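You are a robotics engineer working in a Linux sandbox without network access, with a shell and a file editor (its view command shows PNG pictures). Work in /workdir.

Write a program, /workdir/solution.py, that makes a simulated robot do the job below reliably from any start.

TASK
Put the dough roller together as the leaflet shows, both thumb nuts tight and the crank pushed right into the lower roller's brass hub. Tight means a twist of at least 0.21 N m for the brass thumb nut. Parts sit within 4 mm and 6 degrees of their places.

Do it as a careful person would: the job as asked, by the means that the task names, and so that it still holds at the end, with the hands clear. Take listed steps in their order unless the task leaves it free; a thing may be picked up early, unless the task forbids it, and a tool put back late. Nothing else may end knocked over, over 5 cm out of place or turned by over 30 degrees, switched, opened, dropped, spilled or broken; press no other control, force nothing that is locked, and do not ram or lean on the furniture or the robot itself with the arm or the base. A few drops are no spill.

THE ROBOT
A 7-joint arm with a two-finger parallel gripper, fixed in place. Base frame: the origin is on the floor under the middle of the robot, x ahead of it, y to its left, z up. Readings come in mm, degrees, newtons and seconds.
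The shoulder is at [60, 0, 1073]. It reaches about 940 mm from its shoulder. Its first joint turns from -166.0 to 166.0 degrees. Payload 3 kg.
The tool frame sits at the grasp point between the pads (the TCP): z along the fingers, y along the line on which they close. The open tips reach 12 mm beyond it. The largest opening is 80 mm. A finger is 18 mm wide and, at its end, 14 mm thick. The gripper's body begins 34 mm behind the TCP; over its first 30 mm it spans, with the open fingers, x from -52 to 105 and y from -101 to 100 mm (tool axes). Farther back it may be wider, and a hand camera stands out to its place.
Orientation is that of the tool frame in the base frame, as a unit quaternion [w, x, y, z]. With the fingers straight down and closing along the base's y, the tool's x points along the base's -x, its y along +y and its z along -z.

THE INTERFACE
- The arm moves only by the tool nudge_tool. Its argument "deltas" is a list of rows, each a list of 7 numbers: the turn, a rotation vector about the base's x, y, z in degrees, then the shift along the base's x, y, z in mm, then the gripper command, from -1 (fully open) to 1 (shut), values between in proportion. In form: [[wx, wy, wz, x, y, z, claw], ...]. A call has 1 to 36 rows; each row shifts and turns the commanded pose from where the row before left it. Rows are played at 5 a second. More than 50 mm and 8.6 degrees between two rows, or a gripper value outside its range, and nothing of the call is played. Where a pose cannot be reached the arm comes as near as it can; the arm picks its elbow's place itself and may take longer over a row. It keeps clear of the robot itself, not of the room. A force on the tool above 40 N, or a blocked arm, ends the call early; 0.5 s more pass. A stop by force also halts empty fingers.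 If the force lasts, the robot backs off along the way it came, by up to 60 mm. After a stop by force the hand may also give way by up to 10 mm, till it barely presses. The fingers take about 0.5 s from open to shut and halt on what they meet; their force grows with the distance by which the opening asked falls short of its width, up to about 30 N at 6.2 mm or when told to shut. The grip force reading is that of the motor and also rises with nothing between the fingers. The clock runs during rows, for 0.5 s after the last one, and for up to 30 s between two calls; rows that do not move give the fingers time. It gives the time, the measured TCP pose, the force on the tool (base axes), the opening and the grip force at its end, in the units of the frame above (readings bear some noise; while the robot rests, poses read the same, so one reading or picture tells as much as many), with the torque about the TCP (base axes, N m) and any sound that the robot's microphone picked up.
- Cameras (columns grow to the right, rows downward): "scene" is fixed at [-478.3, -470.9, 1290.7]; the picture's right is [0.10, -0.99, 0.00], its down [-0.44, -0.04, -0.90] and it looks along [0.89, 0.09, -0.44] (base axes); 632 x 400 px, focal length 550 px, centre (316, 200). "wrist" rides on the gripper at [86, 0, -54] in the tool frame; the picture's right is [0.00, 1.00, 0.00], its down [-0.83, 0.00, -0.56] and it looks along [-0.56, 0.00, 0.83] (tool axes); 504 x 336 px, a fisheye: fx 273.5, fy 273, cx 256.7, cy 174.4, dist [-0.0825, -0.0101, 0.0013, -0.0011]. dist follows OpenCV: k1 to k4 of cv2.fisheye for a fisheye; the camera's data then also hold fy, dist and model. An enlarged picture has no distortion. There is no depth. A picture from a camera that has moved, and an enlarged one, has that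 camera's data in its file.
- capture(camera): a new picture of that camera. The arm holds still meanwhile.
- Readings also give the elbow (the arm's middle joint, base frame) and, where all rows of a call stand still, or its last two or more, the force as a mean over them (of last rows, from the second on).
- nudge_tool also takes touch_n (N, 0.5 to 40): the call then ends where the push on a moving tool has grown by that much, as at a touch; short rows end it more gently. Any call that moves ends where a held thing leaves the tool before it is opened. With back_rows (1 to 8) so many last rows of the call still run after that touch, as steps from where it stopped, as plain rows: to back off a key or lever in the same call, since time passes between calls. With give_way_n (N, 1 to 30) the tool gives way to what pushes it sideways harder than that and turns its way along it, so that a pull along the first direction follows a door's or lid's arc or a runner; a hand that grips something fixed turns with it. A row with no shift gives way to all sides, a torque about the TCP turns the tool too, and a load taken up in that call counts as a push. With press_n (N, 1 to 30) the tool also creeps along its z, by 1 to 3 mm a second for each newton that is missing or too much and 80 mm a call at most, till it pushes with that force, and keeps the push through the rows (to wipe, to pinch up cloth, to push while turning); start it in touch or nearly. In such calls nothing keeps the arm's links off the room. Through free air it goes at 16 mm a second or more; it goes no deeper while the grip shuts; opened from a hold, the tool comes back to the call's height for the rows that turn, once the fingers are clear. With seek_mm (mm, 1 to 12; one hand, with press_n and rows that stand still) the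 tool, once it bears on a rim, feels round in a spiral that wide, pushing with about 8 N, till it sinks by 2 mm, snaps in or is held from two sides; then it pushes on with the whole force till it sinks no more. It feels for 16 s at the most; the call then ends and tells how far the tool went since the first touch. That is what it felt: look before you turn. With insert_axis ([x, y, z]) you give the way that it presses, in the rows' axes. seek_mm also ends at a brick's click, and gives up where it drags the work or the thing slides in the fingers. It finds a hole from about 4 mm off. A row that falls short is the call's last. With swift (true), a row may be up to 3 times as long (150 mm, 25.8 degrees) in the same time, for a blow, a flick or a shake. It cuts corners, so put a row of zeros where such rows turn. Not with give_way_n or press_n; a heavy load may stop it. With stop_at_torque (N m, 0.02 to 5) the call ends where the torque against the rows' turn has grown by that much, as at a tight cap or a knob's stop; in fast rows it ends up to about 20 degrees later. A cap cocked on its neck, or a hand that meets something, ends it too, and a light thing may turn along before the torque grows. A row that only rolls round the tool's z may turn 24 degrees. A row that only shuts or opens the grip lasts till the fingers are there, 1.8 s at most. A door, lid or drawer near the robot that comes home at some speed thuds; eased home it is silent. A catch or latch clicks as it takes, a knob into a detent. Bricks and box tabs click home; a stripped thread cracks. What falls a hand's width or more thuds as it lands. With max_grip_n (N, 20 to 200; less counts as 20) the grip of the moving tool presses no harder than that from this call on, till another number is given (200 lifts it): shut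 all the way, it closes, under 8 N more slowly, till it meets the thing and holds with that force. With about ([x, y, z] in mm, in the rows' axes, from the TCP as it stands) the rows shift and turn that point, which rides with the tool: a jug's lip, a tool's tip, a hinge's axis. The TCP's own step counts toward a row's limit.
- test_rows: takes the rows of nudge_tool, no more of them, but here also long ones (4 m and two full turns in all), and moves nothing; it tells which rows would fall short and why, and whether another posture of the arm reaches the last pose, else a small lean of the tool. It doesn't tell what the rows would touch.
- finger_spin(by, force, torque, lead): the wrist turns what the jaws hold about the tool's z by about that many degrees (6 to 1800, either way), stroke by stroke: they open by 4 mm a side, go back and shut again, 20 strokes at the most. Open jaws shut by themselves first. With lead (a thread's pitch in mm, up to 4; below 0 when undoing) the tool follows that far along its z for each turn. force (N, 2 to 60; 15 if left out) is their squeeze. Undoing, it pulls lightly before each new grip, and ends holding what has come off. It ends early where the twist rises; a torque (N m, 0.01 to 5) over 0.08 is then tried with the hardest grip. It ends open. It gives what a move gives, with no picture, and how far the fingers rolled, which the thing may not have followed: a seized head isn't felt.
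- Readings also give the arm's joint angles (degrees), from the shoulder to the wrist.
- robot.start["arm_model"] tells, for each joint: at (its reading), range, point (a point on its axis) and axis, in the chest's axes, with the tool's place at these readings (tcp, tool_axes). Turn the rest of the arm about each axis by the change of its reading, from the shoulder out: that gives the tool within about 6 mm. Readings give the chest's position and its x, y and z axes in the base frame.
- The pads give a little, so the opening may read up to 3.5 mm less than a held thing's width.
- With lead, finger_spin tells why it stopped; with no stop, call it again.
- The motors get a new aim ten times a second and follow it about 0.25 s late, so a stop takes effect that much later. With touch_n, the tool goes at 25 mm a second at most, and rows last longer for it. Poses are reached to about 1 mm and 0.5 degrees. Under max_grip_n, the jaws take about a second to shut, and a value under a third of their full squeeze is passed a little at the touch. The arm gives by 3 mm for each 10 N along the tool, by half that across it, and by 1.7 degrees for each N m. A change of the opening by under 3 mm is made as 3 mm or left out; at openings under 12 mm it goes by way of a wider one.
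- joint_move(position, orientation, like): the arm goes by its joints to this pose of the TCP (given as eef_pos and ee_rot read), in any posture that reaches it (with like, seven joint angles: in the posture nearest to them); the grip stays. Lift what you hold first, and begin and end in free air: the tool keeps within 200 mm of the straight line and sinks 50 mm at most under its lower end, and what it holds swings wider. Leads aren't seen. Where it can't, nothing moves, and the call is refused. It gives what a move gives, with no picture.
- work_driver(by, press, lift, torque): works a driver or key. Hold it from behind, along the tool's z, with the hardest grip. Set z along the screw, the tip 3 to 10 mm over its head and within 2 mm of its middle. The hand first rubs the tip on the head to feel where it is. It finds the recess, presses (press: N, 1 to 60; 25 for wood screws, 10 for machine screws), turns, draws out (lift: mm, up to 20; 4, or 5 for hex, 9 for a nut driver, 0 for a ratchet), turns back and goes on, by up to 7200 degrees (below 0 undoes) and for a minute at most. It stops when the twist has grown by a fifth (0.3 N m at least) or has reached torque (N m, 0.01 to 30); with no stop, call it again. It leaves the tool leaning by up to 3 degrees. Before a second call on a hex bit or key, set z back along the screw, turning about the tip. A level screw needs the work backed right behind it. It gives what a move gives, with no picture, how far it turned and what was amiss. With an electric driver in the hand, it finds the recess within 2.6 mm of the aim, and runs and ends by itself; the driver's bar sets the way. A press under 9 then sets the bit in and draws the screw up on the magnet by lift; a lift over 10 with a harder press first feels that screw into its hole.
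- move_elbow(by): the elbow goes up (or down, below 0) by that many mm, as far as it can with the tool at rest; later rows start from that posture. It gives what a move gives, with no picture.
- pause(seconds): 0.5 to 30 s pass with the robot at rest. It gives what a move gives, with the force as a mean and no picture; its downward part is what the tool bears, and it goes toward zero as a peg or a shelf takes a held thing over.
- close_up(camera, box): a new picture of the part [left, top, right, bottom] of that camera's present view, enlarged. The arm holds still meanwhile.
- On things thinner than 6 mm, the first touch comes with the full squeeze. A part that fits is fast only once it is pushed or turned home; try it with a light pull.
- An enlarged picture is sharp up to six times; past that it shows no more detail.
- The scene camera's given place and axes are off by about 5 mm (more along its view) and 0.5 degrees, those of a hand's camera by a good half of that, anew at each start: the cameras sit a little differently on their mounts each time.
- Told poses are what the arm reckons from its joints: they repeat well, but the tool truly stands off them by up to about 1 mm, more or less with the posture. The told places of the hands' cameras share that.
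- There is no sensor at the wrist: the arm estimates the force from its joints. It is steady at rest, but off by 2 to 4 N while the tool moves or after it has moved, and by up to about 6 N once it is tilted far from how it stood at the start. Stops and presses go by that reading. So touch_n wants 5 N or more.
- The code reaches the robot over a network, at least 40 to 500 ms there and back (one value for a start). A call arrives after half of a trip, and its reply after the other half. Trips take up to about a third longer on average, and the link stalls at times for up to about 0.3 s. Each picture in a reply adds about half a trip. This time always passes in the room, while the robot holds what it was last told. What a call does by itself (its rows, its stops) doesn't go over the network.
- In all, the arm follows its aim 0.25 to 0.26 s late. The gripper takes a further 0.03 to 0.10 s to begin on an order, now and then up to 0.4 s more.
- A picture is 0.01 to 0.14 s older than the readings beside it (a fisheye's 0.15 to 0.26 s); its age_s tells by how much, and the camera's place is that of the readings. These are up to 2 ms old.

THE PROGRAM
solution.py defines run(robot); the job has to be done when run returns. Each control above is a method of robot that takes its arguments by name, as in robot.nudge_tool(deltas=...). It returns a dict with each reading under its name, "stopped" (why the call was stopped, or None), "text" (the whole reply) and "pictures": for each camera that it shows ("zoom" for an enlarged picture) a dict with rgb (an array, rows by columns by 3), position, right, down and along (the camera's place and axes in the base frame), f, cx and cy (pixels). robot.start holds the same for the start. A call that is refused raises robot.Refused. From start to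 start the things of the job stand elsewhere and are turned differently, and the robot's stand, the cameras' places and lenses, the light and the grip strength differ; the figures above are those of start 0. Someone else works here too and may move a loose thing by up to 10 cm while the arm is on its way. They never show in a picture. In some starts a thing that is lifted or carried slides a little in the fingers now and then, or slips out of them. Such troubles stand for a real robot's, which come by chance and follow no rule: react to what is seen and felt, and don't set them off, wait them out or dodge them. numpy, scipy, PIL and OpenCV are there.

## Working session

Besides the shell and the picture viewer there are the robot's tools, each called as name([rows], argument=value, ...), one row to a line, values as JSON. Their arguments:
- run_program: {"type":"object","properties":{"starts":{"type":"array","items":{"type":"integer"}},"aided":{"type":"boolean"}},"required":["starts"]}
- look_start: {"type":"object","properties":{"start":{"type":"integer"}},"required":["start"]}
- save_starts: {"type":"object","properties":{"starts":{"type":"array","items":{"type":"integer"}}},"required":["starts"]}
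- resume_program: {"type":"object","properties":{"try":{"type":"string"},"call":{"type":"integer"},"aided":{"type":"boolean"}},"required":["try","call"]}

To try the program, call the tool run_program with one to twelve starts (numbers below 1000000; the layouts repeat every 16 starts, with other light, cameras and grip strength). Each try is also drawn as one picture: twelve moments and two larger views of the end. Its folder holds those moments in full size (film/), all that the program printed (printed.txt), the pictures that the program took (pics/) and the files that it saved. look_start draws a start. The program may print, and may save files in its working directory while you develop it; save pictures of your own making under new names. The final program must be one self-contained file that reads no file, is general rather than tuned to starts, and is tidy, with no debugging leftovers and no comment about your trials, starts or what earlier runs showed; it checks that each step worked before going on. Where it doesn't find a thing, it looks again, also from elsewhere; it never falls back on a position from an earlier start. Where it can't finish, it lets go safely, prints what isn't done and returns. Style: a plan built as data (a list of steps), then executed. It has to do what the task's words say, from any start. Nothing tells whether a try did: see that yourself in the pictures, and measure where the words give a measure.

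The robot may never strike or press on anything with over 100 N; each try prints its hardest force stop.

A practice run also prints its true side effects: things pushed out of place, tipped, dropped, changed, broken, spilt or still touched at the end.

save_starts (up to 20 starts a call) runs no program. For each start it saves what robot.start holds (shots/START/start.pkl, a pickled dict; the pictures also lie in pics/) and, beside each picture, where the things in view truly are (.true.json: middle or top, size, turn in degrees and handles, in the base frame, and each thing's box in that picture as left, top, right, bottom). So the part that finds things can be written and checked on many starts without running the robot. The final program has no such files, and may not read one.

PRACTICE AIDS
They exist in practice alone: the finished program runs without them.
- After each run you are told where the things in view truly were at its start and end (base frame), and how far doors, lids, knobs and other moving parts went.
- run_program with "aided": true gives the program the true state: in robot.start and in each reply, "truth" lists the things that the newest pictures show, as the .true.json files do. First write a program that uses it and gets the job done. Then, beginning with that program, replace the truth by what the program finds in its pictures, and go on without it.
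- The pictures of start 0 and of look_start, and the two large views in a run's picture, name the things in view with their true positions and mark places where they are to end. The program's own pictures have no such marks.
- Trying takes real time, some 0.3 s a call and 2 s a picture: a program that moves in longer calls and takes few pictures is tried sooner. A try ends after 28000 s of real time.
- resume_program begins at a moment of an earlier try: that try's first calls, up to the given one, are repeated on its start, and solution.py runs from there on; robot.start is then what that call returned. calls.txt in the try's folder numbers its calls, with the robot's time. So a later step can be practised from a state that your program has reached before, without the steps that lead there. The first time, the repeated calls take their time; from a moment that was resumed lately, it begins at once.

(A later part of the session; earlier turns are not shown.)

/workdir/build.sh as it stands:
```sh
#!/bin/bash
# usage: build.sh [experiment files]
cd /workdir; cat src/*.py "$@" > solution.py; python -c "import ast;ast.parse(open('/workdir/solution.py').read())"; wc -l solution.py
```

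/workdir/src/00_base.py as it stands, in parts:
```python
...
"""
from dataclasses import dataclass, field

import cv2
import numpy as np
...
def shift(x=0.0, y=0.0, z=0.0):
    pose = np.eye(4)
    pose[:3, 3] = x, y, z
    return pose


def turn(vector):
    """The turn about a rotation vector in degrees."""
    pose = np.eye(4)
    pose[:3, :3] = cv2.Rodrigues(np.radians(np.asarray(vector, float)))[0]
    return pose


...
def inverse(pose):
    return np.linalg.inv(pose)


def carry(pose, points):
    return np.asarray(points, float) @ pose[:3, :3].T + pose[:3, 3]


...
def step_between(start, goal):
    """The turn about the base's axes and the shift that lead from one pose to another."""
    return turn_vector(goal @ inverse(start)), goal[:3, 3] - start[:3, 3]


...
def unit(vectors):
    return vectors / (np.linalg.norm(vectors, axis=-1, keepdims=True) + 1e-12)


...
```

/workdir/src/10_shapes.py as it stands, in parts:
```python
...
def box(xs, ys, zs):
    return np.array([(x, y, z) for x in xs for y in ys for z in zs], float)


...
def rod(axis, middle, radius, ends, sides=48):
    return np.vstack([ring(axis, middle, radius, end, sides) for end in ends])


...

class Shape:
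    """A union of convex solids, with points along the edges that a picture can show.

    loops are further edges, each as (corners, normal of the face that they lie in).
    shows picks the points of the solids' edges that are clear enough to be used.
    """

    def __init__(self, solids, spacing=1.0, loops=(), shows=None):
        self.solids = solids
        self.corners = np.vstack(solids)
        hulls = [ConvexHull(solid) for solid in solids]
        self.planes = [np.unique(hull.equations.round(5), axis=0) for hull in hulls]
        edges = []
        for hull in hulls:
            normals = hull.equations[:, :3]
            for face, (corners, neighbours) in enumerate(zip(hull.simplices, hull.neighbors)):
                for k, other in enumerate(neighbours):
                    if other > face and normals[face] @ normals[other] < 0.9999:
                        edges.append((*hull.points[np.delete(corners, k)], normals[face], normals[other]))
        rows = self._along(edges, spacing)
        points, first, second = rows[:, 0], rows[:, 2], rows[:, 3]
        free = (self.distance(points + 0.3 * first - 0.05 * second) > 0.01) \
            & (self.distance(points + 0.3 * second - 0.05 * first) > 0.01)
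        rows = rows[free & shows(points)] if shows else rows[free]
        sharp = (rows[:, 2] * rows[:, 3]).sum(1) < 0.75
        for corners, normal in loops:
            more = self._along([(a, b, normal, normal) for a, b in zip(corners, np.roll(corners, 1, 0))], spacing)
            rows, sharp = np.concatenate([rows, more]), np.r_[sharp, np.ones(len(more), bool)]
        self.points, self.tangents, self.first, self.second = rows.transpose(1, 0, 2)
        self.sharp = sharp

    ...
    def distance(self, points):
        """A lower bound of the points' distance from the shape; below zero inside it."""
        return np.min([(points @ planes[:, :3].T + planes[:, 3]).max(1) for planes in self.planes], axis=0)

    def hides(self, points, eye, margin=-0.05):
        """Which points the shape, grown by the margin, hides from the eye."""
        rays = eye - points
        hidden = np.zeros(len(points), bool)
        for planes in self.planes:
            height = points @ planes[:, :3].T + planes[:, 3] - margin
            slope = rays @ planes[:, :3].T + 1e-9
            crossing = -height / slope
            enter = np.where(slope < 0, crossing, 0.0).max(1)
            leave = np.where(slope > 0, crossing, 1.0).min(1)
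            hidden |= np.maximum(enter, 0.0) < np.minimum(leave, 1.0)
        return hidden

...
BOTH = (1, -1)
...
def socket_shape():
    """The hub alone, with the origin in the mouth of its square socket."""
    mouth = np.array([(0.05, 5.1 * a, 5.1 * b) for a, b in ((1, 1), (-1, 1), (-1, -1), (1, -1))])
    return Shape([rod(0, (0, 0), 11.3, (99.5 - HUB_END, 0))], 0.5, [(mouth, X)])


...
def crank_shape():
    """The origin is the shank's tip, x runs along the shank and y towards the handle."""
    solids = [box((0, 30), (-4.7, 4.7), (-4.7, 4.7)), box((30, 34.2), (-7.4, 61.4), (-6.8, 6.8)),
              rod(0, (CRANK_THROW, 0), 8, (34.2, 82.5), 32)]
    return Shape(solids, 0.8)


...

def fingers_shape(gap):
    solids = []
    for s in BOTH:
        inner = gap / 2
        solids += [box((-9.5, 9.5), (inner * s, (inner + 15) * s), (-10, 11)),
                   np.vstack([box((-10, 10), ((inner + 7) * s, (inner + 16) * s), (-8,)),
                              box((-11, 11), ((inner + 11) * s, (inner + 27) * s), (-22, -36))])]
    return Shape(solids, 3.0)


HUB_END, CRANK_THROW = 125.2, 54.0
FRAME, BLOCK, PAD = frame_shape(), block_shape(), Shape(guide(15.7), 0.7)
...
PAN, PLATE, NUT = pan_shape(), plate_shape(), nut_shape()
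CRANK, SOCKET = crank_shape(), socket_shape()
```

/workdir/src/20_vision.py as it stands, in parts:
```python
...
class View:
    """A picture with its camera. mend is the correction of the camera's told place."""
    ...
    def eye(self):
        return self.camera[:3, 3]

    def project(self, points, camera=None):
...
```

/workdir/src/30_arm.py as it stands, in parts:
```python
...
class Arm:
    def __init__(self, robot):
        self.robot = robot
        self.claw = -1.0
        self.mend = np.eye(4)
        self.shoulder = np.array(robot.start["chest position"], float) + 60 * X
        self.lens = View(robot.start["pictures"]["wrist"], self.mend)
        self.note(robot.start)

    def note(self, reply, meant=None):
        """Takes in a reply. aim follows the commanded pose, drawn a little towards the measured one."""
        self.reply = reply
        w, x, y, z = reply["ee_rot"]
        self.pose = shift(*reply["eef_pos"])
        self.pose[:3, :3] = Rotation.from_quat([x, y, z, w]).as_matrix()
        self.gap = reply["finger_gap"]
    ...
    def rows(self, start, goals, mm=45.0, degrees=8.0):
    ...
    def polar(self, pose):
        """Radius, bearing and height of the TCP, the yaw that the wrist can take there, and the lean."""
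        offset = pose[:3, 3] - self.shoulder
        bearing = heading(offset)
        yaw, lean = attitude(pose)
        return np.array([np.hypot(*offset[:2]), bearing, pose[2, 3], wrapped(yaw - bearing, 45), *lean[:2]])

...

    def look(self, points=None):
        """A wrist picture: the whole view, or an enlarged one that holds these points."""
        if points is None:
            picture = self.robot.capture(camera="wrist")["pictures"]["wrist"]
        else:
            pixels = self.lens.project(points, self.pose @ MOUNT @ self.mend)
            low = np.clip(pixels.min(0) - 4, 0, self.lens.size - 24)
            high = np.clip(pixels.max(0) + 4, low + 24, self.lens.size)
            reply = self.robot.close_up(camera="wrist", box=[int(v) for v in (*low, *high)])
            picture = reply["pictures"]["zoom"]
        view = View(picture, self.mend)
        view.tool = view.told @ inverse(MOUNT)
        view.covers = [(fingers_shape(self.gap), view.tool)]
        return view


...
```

View /tmp/a.png

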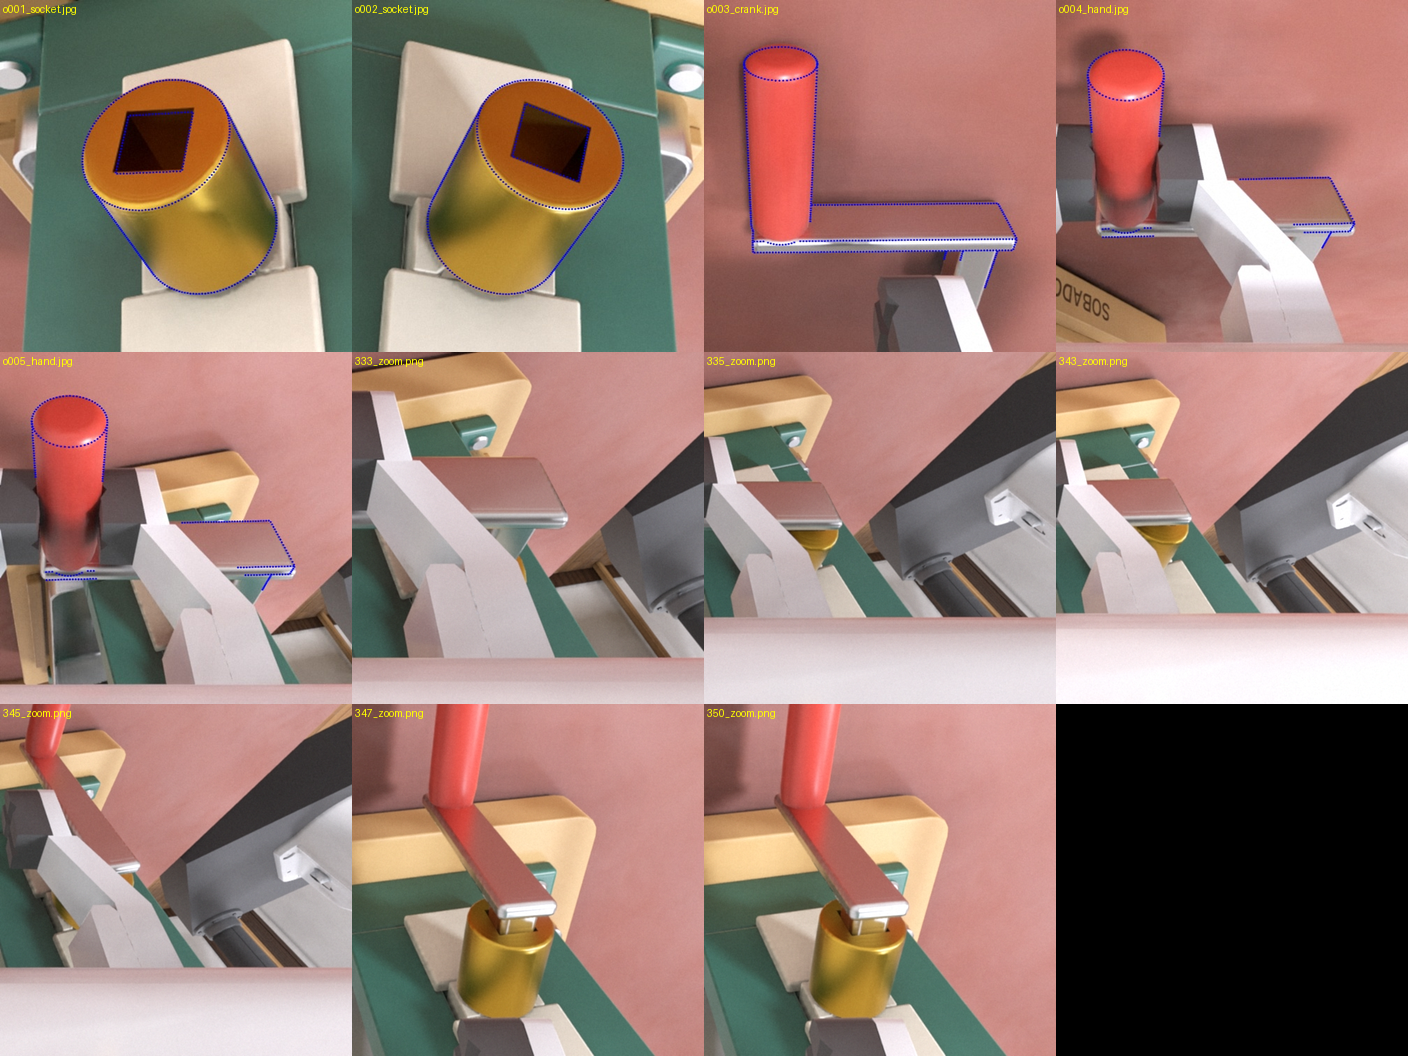

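```bash
cd /workdir; python - <<'E'
p='src/10_shapes.py'; s=open(p).read()
s=s.replace('''        points, first, second = rows[:, 0], rows[:, 2], rows[:, 3]
''','''        points, first, second = rows[:, 0], rows[:, 2], rows[:, 3]
        self.wire = points[np.unique((points / 3).round(), axis=0, return_index=True)[1]]
        self.middle = (self.corners.min(0) + self.corners.max(0)) / 2
        self.radius = np.linalg.norm(self.corners - self.middle, axis=1).max()
''')
s=s.replace('''    def hides(self''','''    def gap_to(self, other, pose):
        """The room between this shape and another, which stands at the pose in this one's axes."""
        room = FAR
        for one, points in ((self, carry(pose, other.wire)), (other, carry(inverse(pose), self.wire))):
            near = ((points > one.corners.min(0) - FAR) & (points < one.corners.max(0) + FAR)).all(1)
            if near.any():
                room = min(room, one.distance(points[near]).min())
        return room

    def hides(self''')
s=s.replace('''class Shape:''','''FAR = 30.0                               # more room than this counts as free air


class Shape:''')
a=s.index('def fingers_shape'); b=s.index('HUB_END, CRANK_THROW =')
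s=s[:a]+'''def leaflet_shape():
    """The origin is the middle of the board's foot; it leans back towards +y."""
    return Shape([np.vstack([box((-210, 210), (0, 193), (0,)), box((-210, 210), (134, 138), (265,))])], 4.0)


@lru_cache(maxsize=None)
def fingers_shape(gap):
    solids = []
    for s in BOTH:
        inner = gap / 2
        solids += [box((-9.5, 9.5), (inner * s, (inner + 15) * s), (-10, TIP)),
                   np.vstack([box((-10, 10), ((inner + 7) * s, (inner + 16) * s), (-8,)),
                              box((-11, 11), ((inner + 11) * s, (inner + 27) * s), (-22, -36))])]
    return Shape(solids, 3.0)


def hand_shape():
    body = np.vstack([box((-20, 20), (-102, 102), (-34, -105)), rod(2, (0, 0), 32, (-90, -107), 12)])
    stalk = np.vstack([box((30,), (-6, 6), (-89, -101)), box((88,), (-6, 6), (-66, -78))])
    return Shape([body, stalk, carry(MOUNT, box((-13, 13), (-13, 13), (-26, 0))),
                  box((-53, -30), (-15, 15), (-44, -85)), box((-25, 25), (-102, 102), (-105, -148)),
                  rod(2, (0, 0), 47, (-105, -290), 12)], 3.0)


MOUNT = np.array([[0, -0.8257, -0.5641, 86], [1, 0, 0, 0], [0, -0.5641, 0.8257, -54], [0, 0, 0, 1]])
TIP = 12.0                               # how far the finger tips reach beyond the TCP
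'''+s[b:]
s=s.replace("CRANK, SOCKET = crank_shape(), socket_shape()","CRANK, SOCKET, LEAFLET, HAND = crank_shape(), socket_shape(), leaflet_shape(), hand_shape()")
open(p,'w').write(s)
p='src/20_vision.py'; s=open(p).read()
a=s.index('MOUNT = '); b=s.index('\n',a)
s=s[:a]+s[b+2:]
open(p,'w').write(s)
p='src/00_base.py'; s=open(p).read()
s=s.replace("from dataclasses import dataclass, field\n","from dataclasses import dataclass, field\nfrom functools import lru_cache\n")
open(p,'w').write(s)
p='src/30_arm.py'; s=open(p).read()
s=s.replace("fingers_shape(self.gap)","fingers_shape(round(self.gap))")
s=s.replace('''        self.shoulder = np.array(robot.start["chest position"], float) + 60 * X
''','')
s=s.replace('''        self.note(robot.start)

''','''        self.note(robot.start)
        model = robot.start["arm_model"]
        self.home, self.home_pose, self.limits = np.array(model["at"]), self.pose, np.array(model["range"])
        self.pivots = np.array(model["point"]) + robot.start["chest position"]
        self.axes = unit(np.array(model["axis"]))
        self.shoulder = self.pivots[0]

''',1)
s=s.replace('''    def look(self''','''    def links(self, angles):
        """The joints' points and axes, and the tool's pose, at these joint angles."""
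        moved, pivots, axes = np.eye(4), [], []
        for pivot, axis, change in zip(self.pivots, self.axes, angles - self.home):
            pivots.append(carry(moved, pivot))
            axes.append(moved[:3, :3] @ axis)
            joint = turn(change * axis)
            joint[:3, 3] = pivot - joint[:3, :3] @ pivot
            moved = moved @ joint
        return np.array(pivots), np.array(axes), moved @ self.home_pose

    def posture(self, goal):
        """With the elbow up: the degrees that the joints have to spare at this pose (below zero if it is
        out of reach), and balls (middles, radii) that hold the wrist and the forearm."""
        _, bearing, _, yaw, _, _ = self.polar(goal)
        usual = np.array([bearing, 20, 0, 125, 0, 40, -yaw])
        ease = np.array([1, 1, 0.3, 1, 0.6, 1, 1])
        angles = usual.copy()
        for _ in range(12):
            pivots, axes, pose = self.links(angles)
            angle, offset = step_between(pose, goal)
            miss = np.r_[offset / 8, angle]
            if np.linalg.norm(miss) < 0.1:
                break
            slopes = np.hstack([np.radians(np.cross(axes, pose[:3, 3] - pivots)) / 8, axes]).T * ease
            change = ease * (slopes.T @ np.linalg.solve(slopes @ slopes.T + 1e-3 * np.eye(6), miss))
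            angles = angles + change * min(1, 25 / abs(change).max())
        spare = min((angles - self.limits[:, 0]).min(), (self.limits[:, 1] - angles).min(), angles[3] - 45,
                    100 - abs(angles[4]))
        wrist, elbow = pivots[5], pivots[3]
        middles = [wrist + 60 * s * axes[5] for s in (-1, 0, 1)] + [wrist + k * (elbow - wrist) for k in (0.25, 0.5)]
        return spare if np.linalg.norm(miss) < 0.3 else -1.0, np.array(middles), np.array([55, 62, 55, 75, 65])

    def look(self''')
open(p,'w').write(s)
E
cat > dev/leaf.py <<'E'
import sys; sys.path.insert(0,'/workdir')
import solution as S, json, glob, numpy as np, cv2
from solution import *
from PIL import Image
def load(f, mend=None):
    d=json.load(open(f[:-4]+'.json')); d['rgb']=np.array(Image.open(f).convert('RGB')); return View(d, np.eye(4) if mend is None else mend)
if __name__=='__main__':
    ims=[]
    for s in (1,4,11):
        d=glob.glob(f'runs/00[89]_start{s}')[0]; T=json.load(open(d+'/truth.json')); l=[t for t in T if 'leaf' in t['name']][0]
        P=shift(*l['centre'][:2],740)@turn(l['yaw']*Z)@shift(0,-96.5,0)
        for f in (sorted(glob.glob(d+'/pics/*wrist.png'))[3], d+'/pics/000_scene.png'):
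            v=load(f); im=v.rgb.copy()
            for u in v.project(carry(P,LEAFLET.wire)): cv2.circle(im,tuple(u.round().astype(int)),0,(0,0,255),-1)
            ims.append(cv2.resize(im,(600,390)))
    Image.fromarray(np.vstack([np.hstack(ims[0::2]),np.hstack(ims[1::2])])).save('/tmp/a.png')
E
./build.sh; rm /tmp/a.png; python dev/leaf.py
```

```text
582 solution.py
```

View /tmp/a.png

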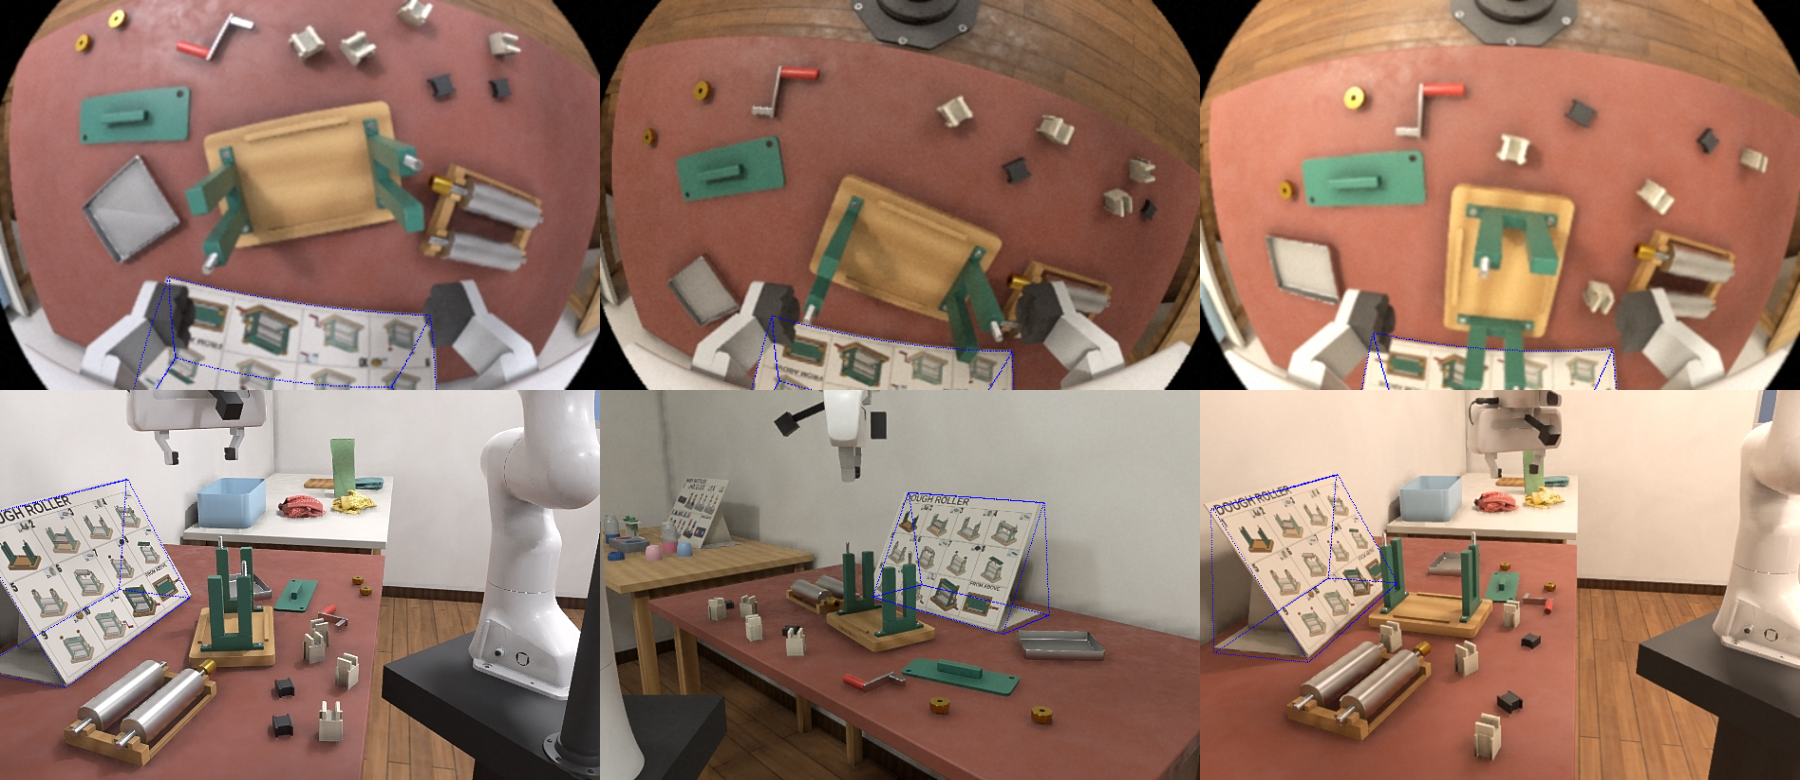

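```bash
cd /workdir && ls && cat build.sh && wc -l src/* dev/* && cat src/00_base.py src/10_shapes.py
```

```text
build.sh
dev
pics
runs
shots
solution.py
src
start0
tools
#!/bin/bash
# usage: build.sh [experiment files]
cd /workdir; cat src/*.py "$@" > solution.py; python -c "import ast;ast.parse(open('/workdir/solution.py').read())"; wc -l solution.py
   80 src/00_base.py
  212 src/10_shapes.py
  136 src/20_vision.py
  154 src/30_arm.py
   17 dev/dbg.py
   51 dev/e1.py
   32 dev/e2.py
   35 dev/e3.py
   32 dev/e4.py
   34 dev/e5.py
   86 dev/e_common.py
   23 dev/g1.py
   16 dev/leaf.py
   41 dev/m1.py
   47 dev/m2.py
  123 dev/meas.py
   52 dev/x0.py
 1171 total
"""Puts the dough roller together in the leaflet's order.

Lengths are in mm, angles in degrees, forces in N. Poses are 4 x 4 matrices. Every part has an
edge model that is fitted to pictures of the wrist camera: on the table, in the hand and in its seat.
"""
from dataclasses import dataclass, field
from functools import lru_cache

import cv2
import numpy as np
from scipy.spatial import ConvexHull
from scipy.spatial.transform import Rotation

# ---------------------------------------------------------------- poses

X, Y, Z = np.eye(3)


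def shift(x=0.0, y=0.0, z=0.0):
    pose = np.eye(4)
    pose[:3, 3] = x, y, z
    return pose


def turn(vector):
    """The turn about a rotation vector in degrees."""
    pose = np.eye(4)
    pose[:3, :3] = cv2.Rodrigues(np.radians(np.asarray(vector, float)))[0]
    return pose


def nudged(six):
    return shift(*six[:3]) @ turn(six[3:])


def inverse(pose):
    return np.linalg.inv(pose)


def carry(pose, points):
    return np.asarray(points, float) @ pose[:3, :3].T + pose[:3, 3]


def turn_vector(pose):
    return Rotation.from_matrix(pose[:3, :3]).as_rotvec(degrees=True)


def step_between(start, goal):
    """The turn about the base's axes and the shift that lead from one pose to another."""
    return turn_vector(goal @ inverse(start)), goal[:3, 3] - start[:3, 3]


def stepped(pose, angle, offset):
    moved = turn(angle) @ pose
    moved[:3, 3] = pose[:3, 3] + offset
    return moved


def apart(one, other):
    """How far two poses differ: (mm, degrees)."""
    angle, offset = step_between(one, other)
    return np.linalg.norm(offset), np.linalg.norm(angle)


def heading(vector):
    return np.degrees(np.arctan2(vector[1], vector[0]))


def wrapped(angle, middle=0.0, period=360.0):
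    return (angle - middle + period / 2) % period - period / 2 + middle


def unit(vectors):
    return vectors / (np.linalg.norm(vectors, axis=-1, keepdims=True) + 1e-12)


def downward(yaw, pitch=0.0):
    """Fingers down; at yaw 0 the camera is on the -x side, and a pitch raises the camera."""
    return turn(yaw * Z) @ turn(180 * Y) @ turn(pitch * Y)


# ---------------------------------------------------------------- shapes


def box(xs, ys, zs):
    return np.array([(x, y, z) for x in xs for y in ys for z in zs], float)


def ring(axis, middle, radius, height, sides=48):
    angles = np.arange(sides) * 2 * np.pi / sides
    flat = np.array(middle) + radius * np.c_[np.cos(angles), np.sin(angles)]
    return np.insert(flat, axis, height, axis=1)


def rod(axis, middle, radius, ends, sides=48):
    return np.vstack([ring(axis, middle, radius, end, sides) for end in ends])


def outline(half_x, half_y, radius, z):
    """A level rectangle with rounded corners."""
    angles = np.radians([90 * corner + part for corner in range(4) for part in np.linspace(0, 90, 5)])
    signs = np.repeat([(1, 1), (-1, 1), (-1, -1), (1, -1)], 5, axis=0)
    flat = signs * (half_x - radius, half_y - radius) + radius * np.c_[np.cos(angles), np.sin(angles)]
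    return np.insert(flat, 2, z, axis=1)


def slab(half_x, half_y, radius, zs):
    return np.vstack([outline(half_x, half_y, radius, z) for z in zs])


FAR = 30.0                               # more room than this counts as free air


class Shape:
    """A union of convex solids, with points along the edges that a picture can show.

    loops are further edges, each as (corners, normal of the face that they lie in).
    shows picks the points of the solids' edges that are clear enough to be used.
    """

    def __init__(self, solids, spacing=1.0, loops=(), shows=None):
        self.solids = solids
        self.corners = np.vstack(solids)
        hulls = [ConvexHull(solid) for solid in solids]
        self.planes = [np.unique(hull.equations.round(5), axis=0) for hull in hulls]
        edges = []
        for hull in hulls:
            normals = hull.equations[:, :3]
            for face, (corners, neighbours) in enumerate(zip(hull.simplices, hull.neighbors)):
                for k, other in enumerate(neighbours):
                    if other > face and normals[face] @ normals[other] < 0.9999:
                        edges.append((*hull.points[np.delete(corners, k)], normals[face], normals[other]))
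        rows = self._along(edges, spacing)
        points, first, second = rows[:, 0], rows[:, 2], rows[:, 3]
        self.wire = points[np.unique((points / 3).round(), axis=0, return_index=True)[1]]
        self.middle = (self.corners.min(0) + self.corners.max(0)) / 2
        self.radius = np.linalg.norm(self.corners - self.middle, axis=1).max()
        free = (self.distance(points + 0.3 * first - 0.05 * second) > 0.01) \
            & (self.distance(points + 0.3 * second - 0.05 * first) > 0.01)
        rows = rows[free & shows(points)] if shows else rows[free]
        sharp = (rows[:, 2] * rows[:, 3]).sum(1) < 0.75
        for corners, normal in loops:
            more = self._along([(a, b, normal, normal) for a, b in zip(corners, np.roll(corners, 1, 0))], spacing)
            rows, sharp = np.concatenate([rows, more]), np.r_[sharp, np.ones(len(more), bool)]
        self.points, self.tangents, self.first, self.second = rows.transpose(1, 0, 2)
        self.sharp = sharp

    @staticmethod
    def _along(edges, spacing):
        rows = []
        for a, b, first, second in edges:
            count = max(1, round(np.linalg.norm(b - a) / spacing))
            rows += [(a + (b - a) * (k + 0.5) / count, unit(b - a), first, second) for k in range(count)]
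        return np.array(rows)

    def distance(self, points):
        """A lower bound of the points' distance from the shape; below zero inside it."""
        return np.min([(points @ planes[:, :3].T + planes[:, 3]).max(1) for planes in self.planes], axis=0)

    def gap_to(self, other, pose):
        """The room between this shape and another, which stands at the pose in this one's axes."""
        room = FAR
        for one, points in ((self, carry(pose, other.wire)), (other, carry(inverse(pose), self.wire))):
            near = ((points > one.corners.min(0) - FAR) & (points < one.corners.max(0) + FAR)).all(1)
            if near.any():
                room = min(room, one.distance(points[near]).min())
        return room

    def hides(self, points, eye, margin=-0.05):
        """Which points the shape, grown by the margin, hides from the eye."""
        rays = eye - points
        hidden = np.zeros(len(points), bool)
        for planes in self.planes:
            height = points @ planes[:, :3].T + planes[:, 3] - margin
            slope = rays @ planes[:, :3].T + 1e-9
            crossing = -height / slope
            enter = np.where(slope < 0, crossing, 0.0).max(1)
            leave = np.where(slope > 0, crossing, 1.0).min(1)
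            hidden |= np.maximum(enter, 0.0) < np.minimum(leave, 1.0)
        return hidden

    def facing(self, eye):
        """The indices of the edge points that show from the eye, given in the shape's own axes."""
        rays = eye - self.points
        one, other = (rays * self.first).sum(1) > 0, (rays * self.second).sum(1) > 0
        chosen = np.flatnonzero((one != other) | (one & other & self.sharp))
        return chosen[~self.hides(self.points[chosen], eye)]


BOTH = (1, -1)
SLOT_X = 85.0                            # the uprights' middles, from the frame's middle
STUDS = ((85.0, 26.0), (-85.0, -26.0))
POST_TOP, STUD_TOP = 156.5, 182.0


def frame_shape():
    solids = [slab(112, 75, 10, (0, 22))]
    for s, stud in zip(BOTH, STUDS):
        xs = (77.15 * s, 92.85 * s)
        solids += [box(xs, (-35.8, 35.8), (22, 50)), box(xs, (-55.6, 55.6), (22, 27)),
                   box((-59.7, 59.7), (56.6 * s, 64.4 * s), (22, 27.8)),
                   rod(2, stud, 4, (POST_TOP, STUD_TOP - 0.6), 16)]
        for t in BOTH:
            solids.append(np.vstack([box(xs, (12.55 * t, 35.8 * t), (50, POST_TOP - 2.7)),
                                     box(xs, (14.4 * t, 35.8 * t), (POST_TOP - 0.1,))]))
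    return Shape(solids, 2.0, shows=lambda p: (abs(p[:, 1]) > 56) | (abs(p[:, 0]) > 95) | (p[:, 2] > 32))


def guide(height):
    """The H section that blocks and pads share."""
    return [box((8.6 * s, 12.5 * s), (-15.9, 15.9), (0, height)) for s in BOTH] \
        + [box((-8.6, 8.6), (-11.8, 11.8), (0, height))]


def block_shape():
    ears = [np.vstack([box((-12.5, 12.5), (6.45 * s, 11.95 * s), (32, 45)),
                       box((-12.5, 12.5), (7.9 * s, 11.95 * s), (46.4,))]) for s in BOTH]
    return Shape(guide(32.1) + ears, 0.7)


def roller_shape(hub):
    solids = [rod(0, (0, 0), 22.5, (-70.4, 70.4)), rod(0, (0, 0), 6, (-100, 100), 24)]
    return Shape(solids + [rod(0, (0, 0), 11.3, (99.5, HUB_END))] * hub, 1.5)


def socket_shape():
    """The hub alone, with the origin in the mouth of its square socket."""
    mouth = np.array([(0.05, 5.1 * a, 5.1 * b) for a, b in ((1, 1), (-1, 1), (-1, -1), (1, -1))])
    return Shape([rod(0, (0, 0), 11.3, (99.5 - HUB_END, 0))], 0.5, [(mouth, X)])


def pan_shape():
    walls = [box((72.8 * s, 73.8 * s), (-50, 50), (0, 20)) for s in BOTH] \
        + [box((-69, 69), (53.9 * s, 54.9 * s), (0, 20)) for s in BOTH]
    return Shape([slab(73.8, 54.9, 6, (0, 1))] + walls, 2.0, [(outline(73.3, 54.4, 5.5, 20.2), Z)],
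                 shows=lambda p: (p[:, 2] < 0.1))


def plate_shape():
    return Shape([slab(97.7, 35.9, 8, (0, 5.9)), box((-38.5, 38.5), (-6.95, 6.95), (5.9, 23.4))], 1.5,
                 [(ring(2, stud, 4.6, 6.0, 24), Z) for stud in STUDS])


def nut_shape():
    return Shape([rod(2, (0, 0), 14.3, (4, 16.8)), rod(2, (0, 0), 9, (0, 4))], 1.0,
                 [(ring(2, (0, 0), 4.3, 16.9, 32), Z)], shows=lambda p: p[:, 2] > 16)


def crank_shape():
    """The origin is the shank's tip, x runs along the shank and y towards the handle."""
    solids = [box((0, 30), (-4.7, 4.7), (-4.7, 4.7)), box((30, 34.2), (-7.4, 61.4), (-6.8, 6.8)),
              rod(0, (CRANK_THROW, 0), 8, (34.2, 82.5), 32)]
    return Shape(solids, 0.8)


def cradle_shape():
    solids = [box((75 * s, 93 * s), (-65, 65), (0, 31)) for s in BOTH]
    return Shape(solids + [box((-75, 75), (57 * s, 65 * s), (0, 12)) for s in BOTH], 3.0)


def leaflet_shape():
    """The origin is the middle of the board's foot; it leans back towards +y."""
    return Shape([np.vstack([box((-210, 210), (0, 193), (0,)), box((-210, 210), (134, 138), (265,))])], 4.0)


@lru_cache(maxsize=None)
def fingers_shape(gap):
    solids = []
    for s in BOTH:
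        inner = gap / 2
        solids += [box((-9.5, 9.5), (inner * s, (inner + 15) * s), (-10, TIP)),
                   np.vstack([box((-10, 10), ((inner + 7) * s, (inner + 16) * s), (-8,)),
                              box((-11, 11), ((inner + 11) * s, (inner + 27) * s), (-22, -36))])]
    return Shape(solids, 3.0)


def hand_shape():
    body = np.vstack([box((-20, 20), (-102, 102), (-34, -105)), rod(2, (0, 0), 32, (-90, -107), 12)])
    stalk = np.vstack([box((30,), (-6, 6), (-89, -101)), box((88,), (-6, 6), (-66, -78))])
    return Shape([body, stalk, carry(MOUNT, box((-13, 13), (-13, 13), (-26, 0))),
                  box((-53, -30), (-15, 15), (-44, -85)), box((-25, 25), (-102, 102), (-105, -148)),
                  rod(2, (0, 0), 47, (-105, -290), 12)], 3.0)


MOUNT = np.array([[0, -0.8257, -0.5641, 86], [1, 0, 0, 0], [0, -0.5641, 0.8257, -54], [0, 0, 0, 1]])
TIP = 12.0                               # how far the finger tips reach beyond the TCP
HUB_END, CRANK_THROW = 125.2, 54.0
FRAME, BLOCK, PAD = frame_shape(), block_shape(), Shape(guide(15.7), 0.7)
DRIVE, PLAIN, CRADLE = roller_shape(True), roller_shape(False), cradle_shape()
PAN, PLATE, NUT = pan_shape(), plate_shape(), nut_shape()
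CRANK, SOCKET, LEAFLET, HAND = crank_shape(), socket_shape(), leaflet_shape(), hand_shape()
```

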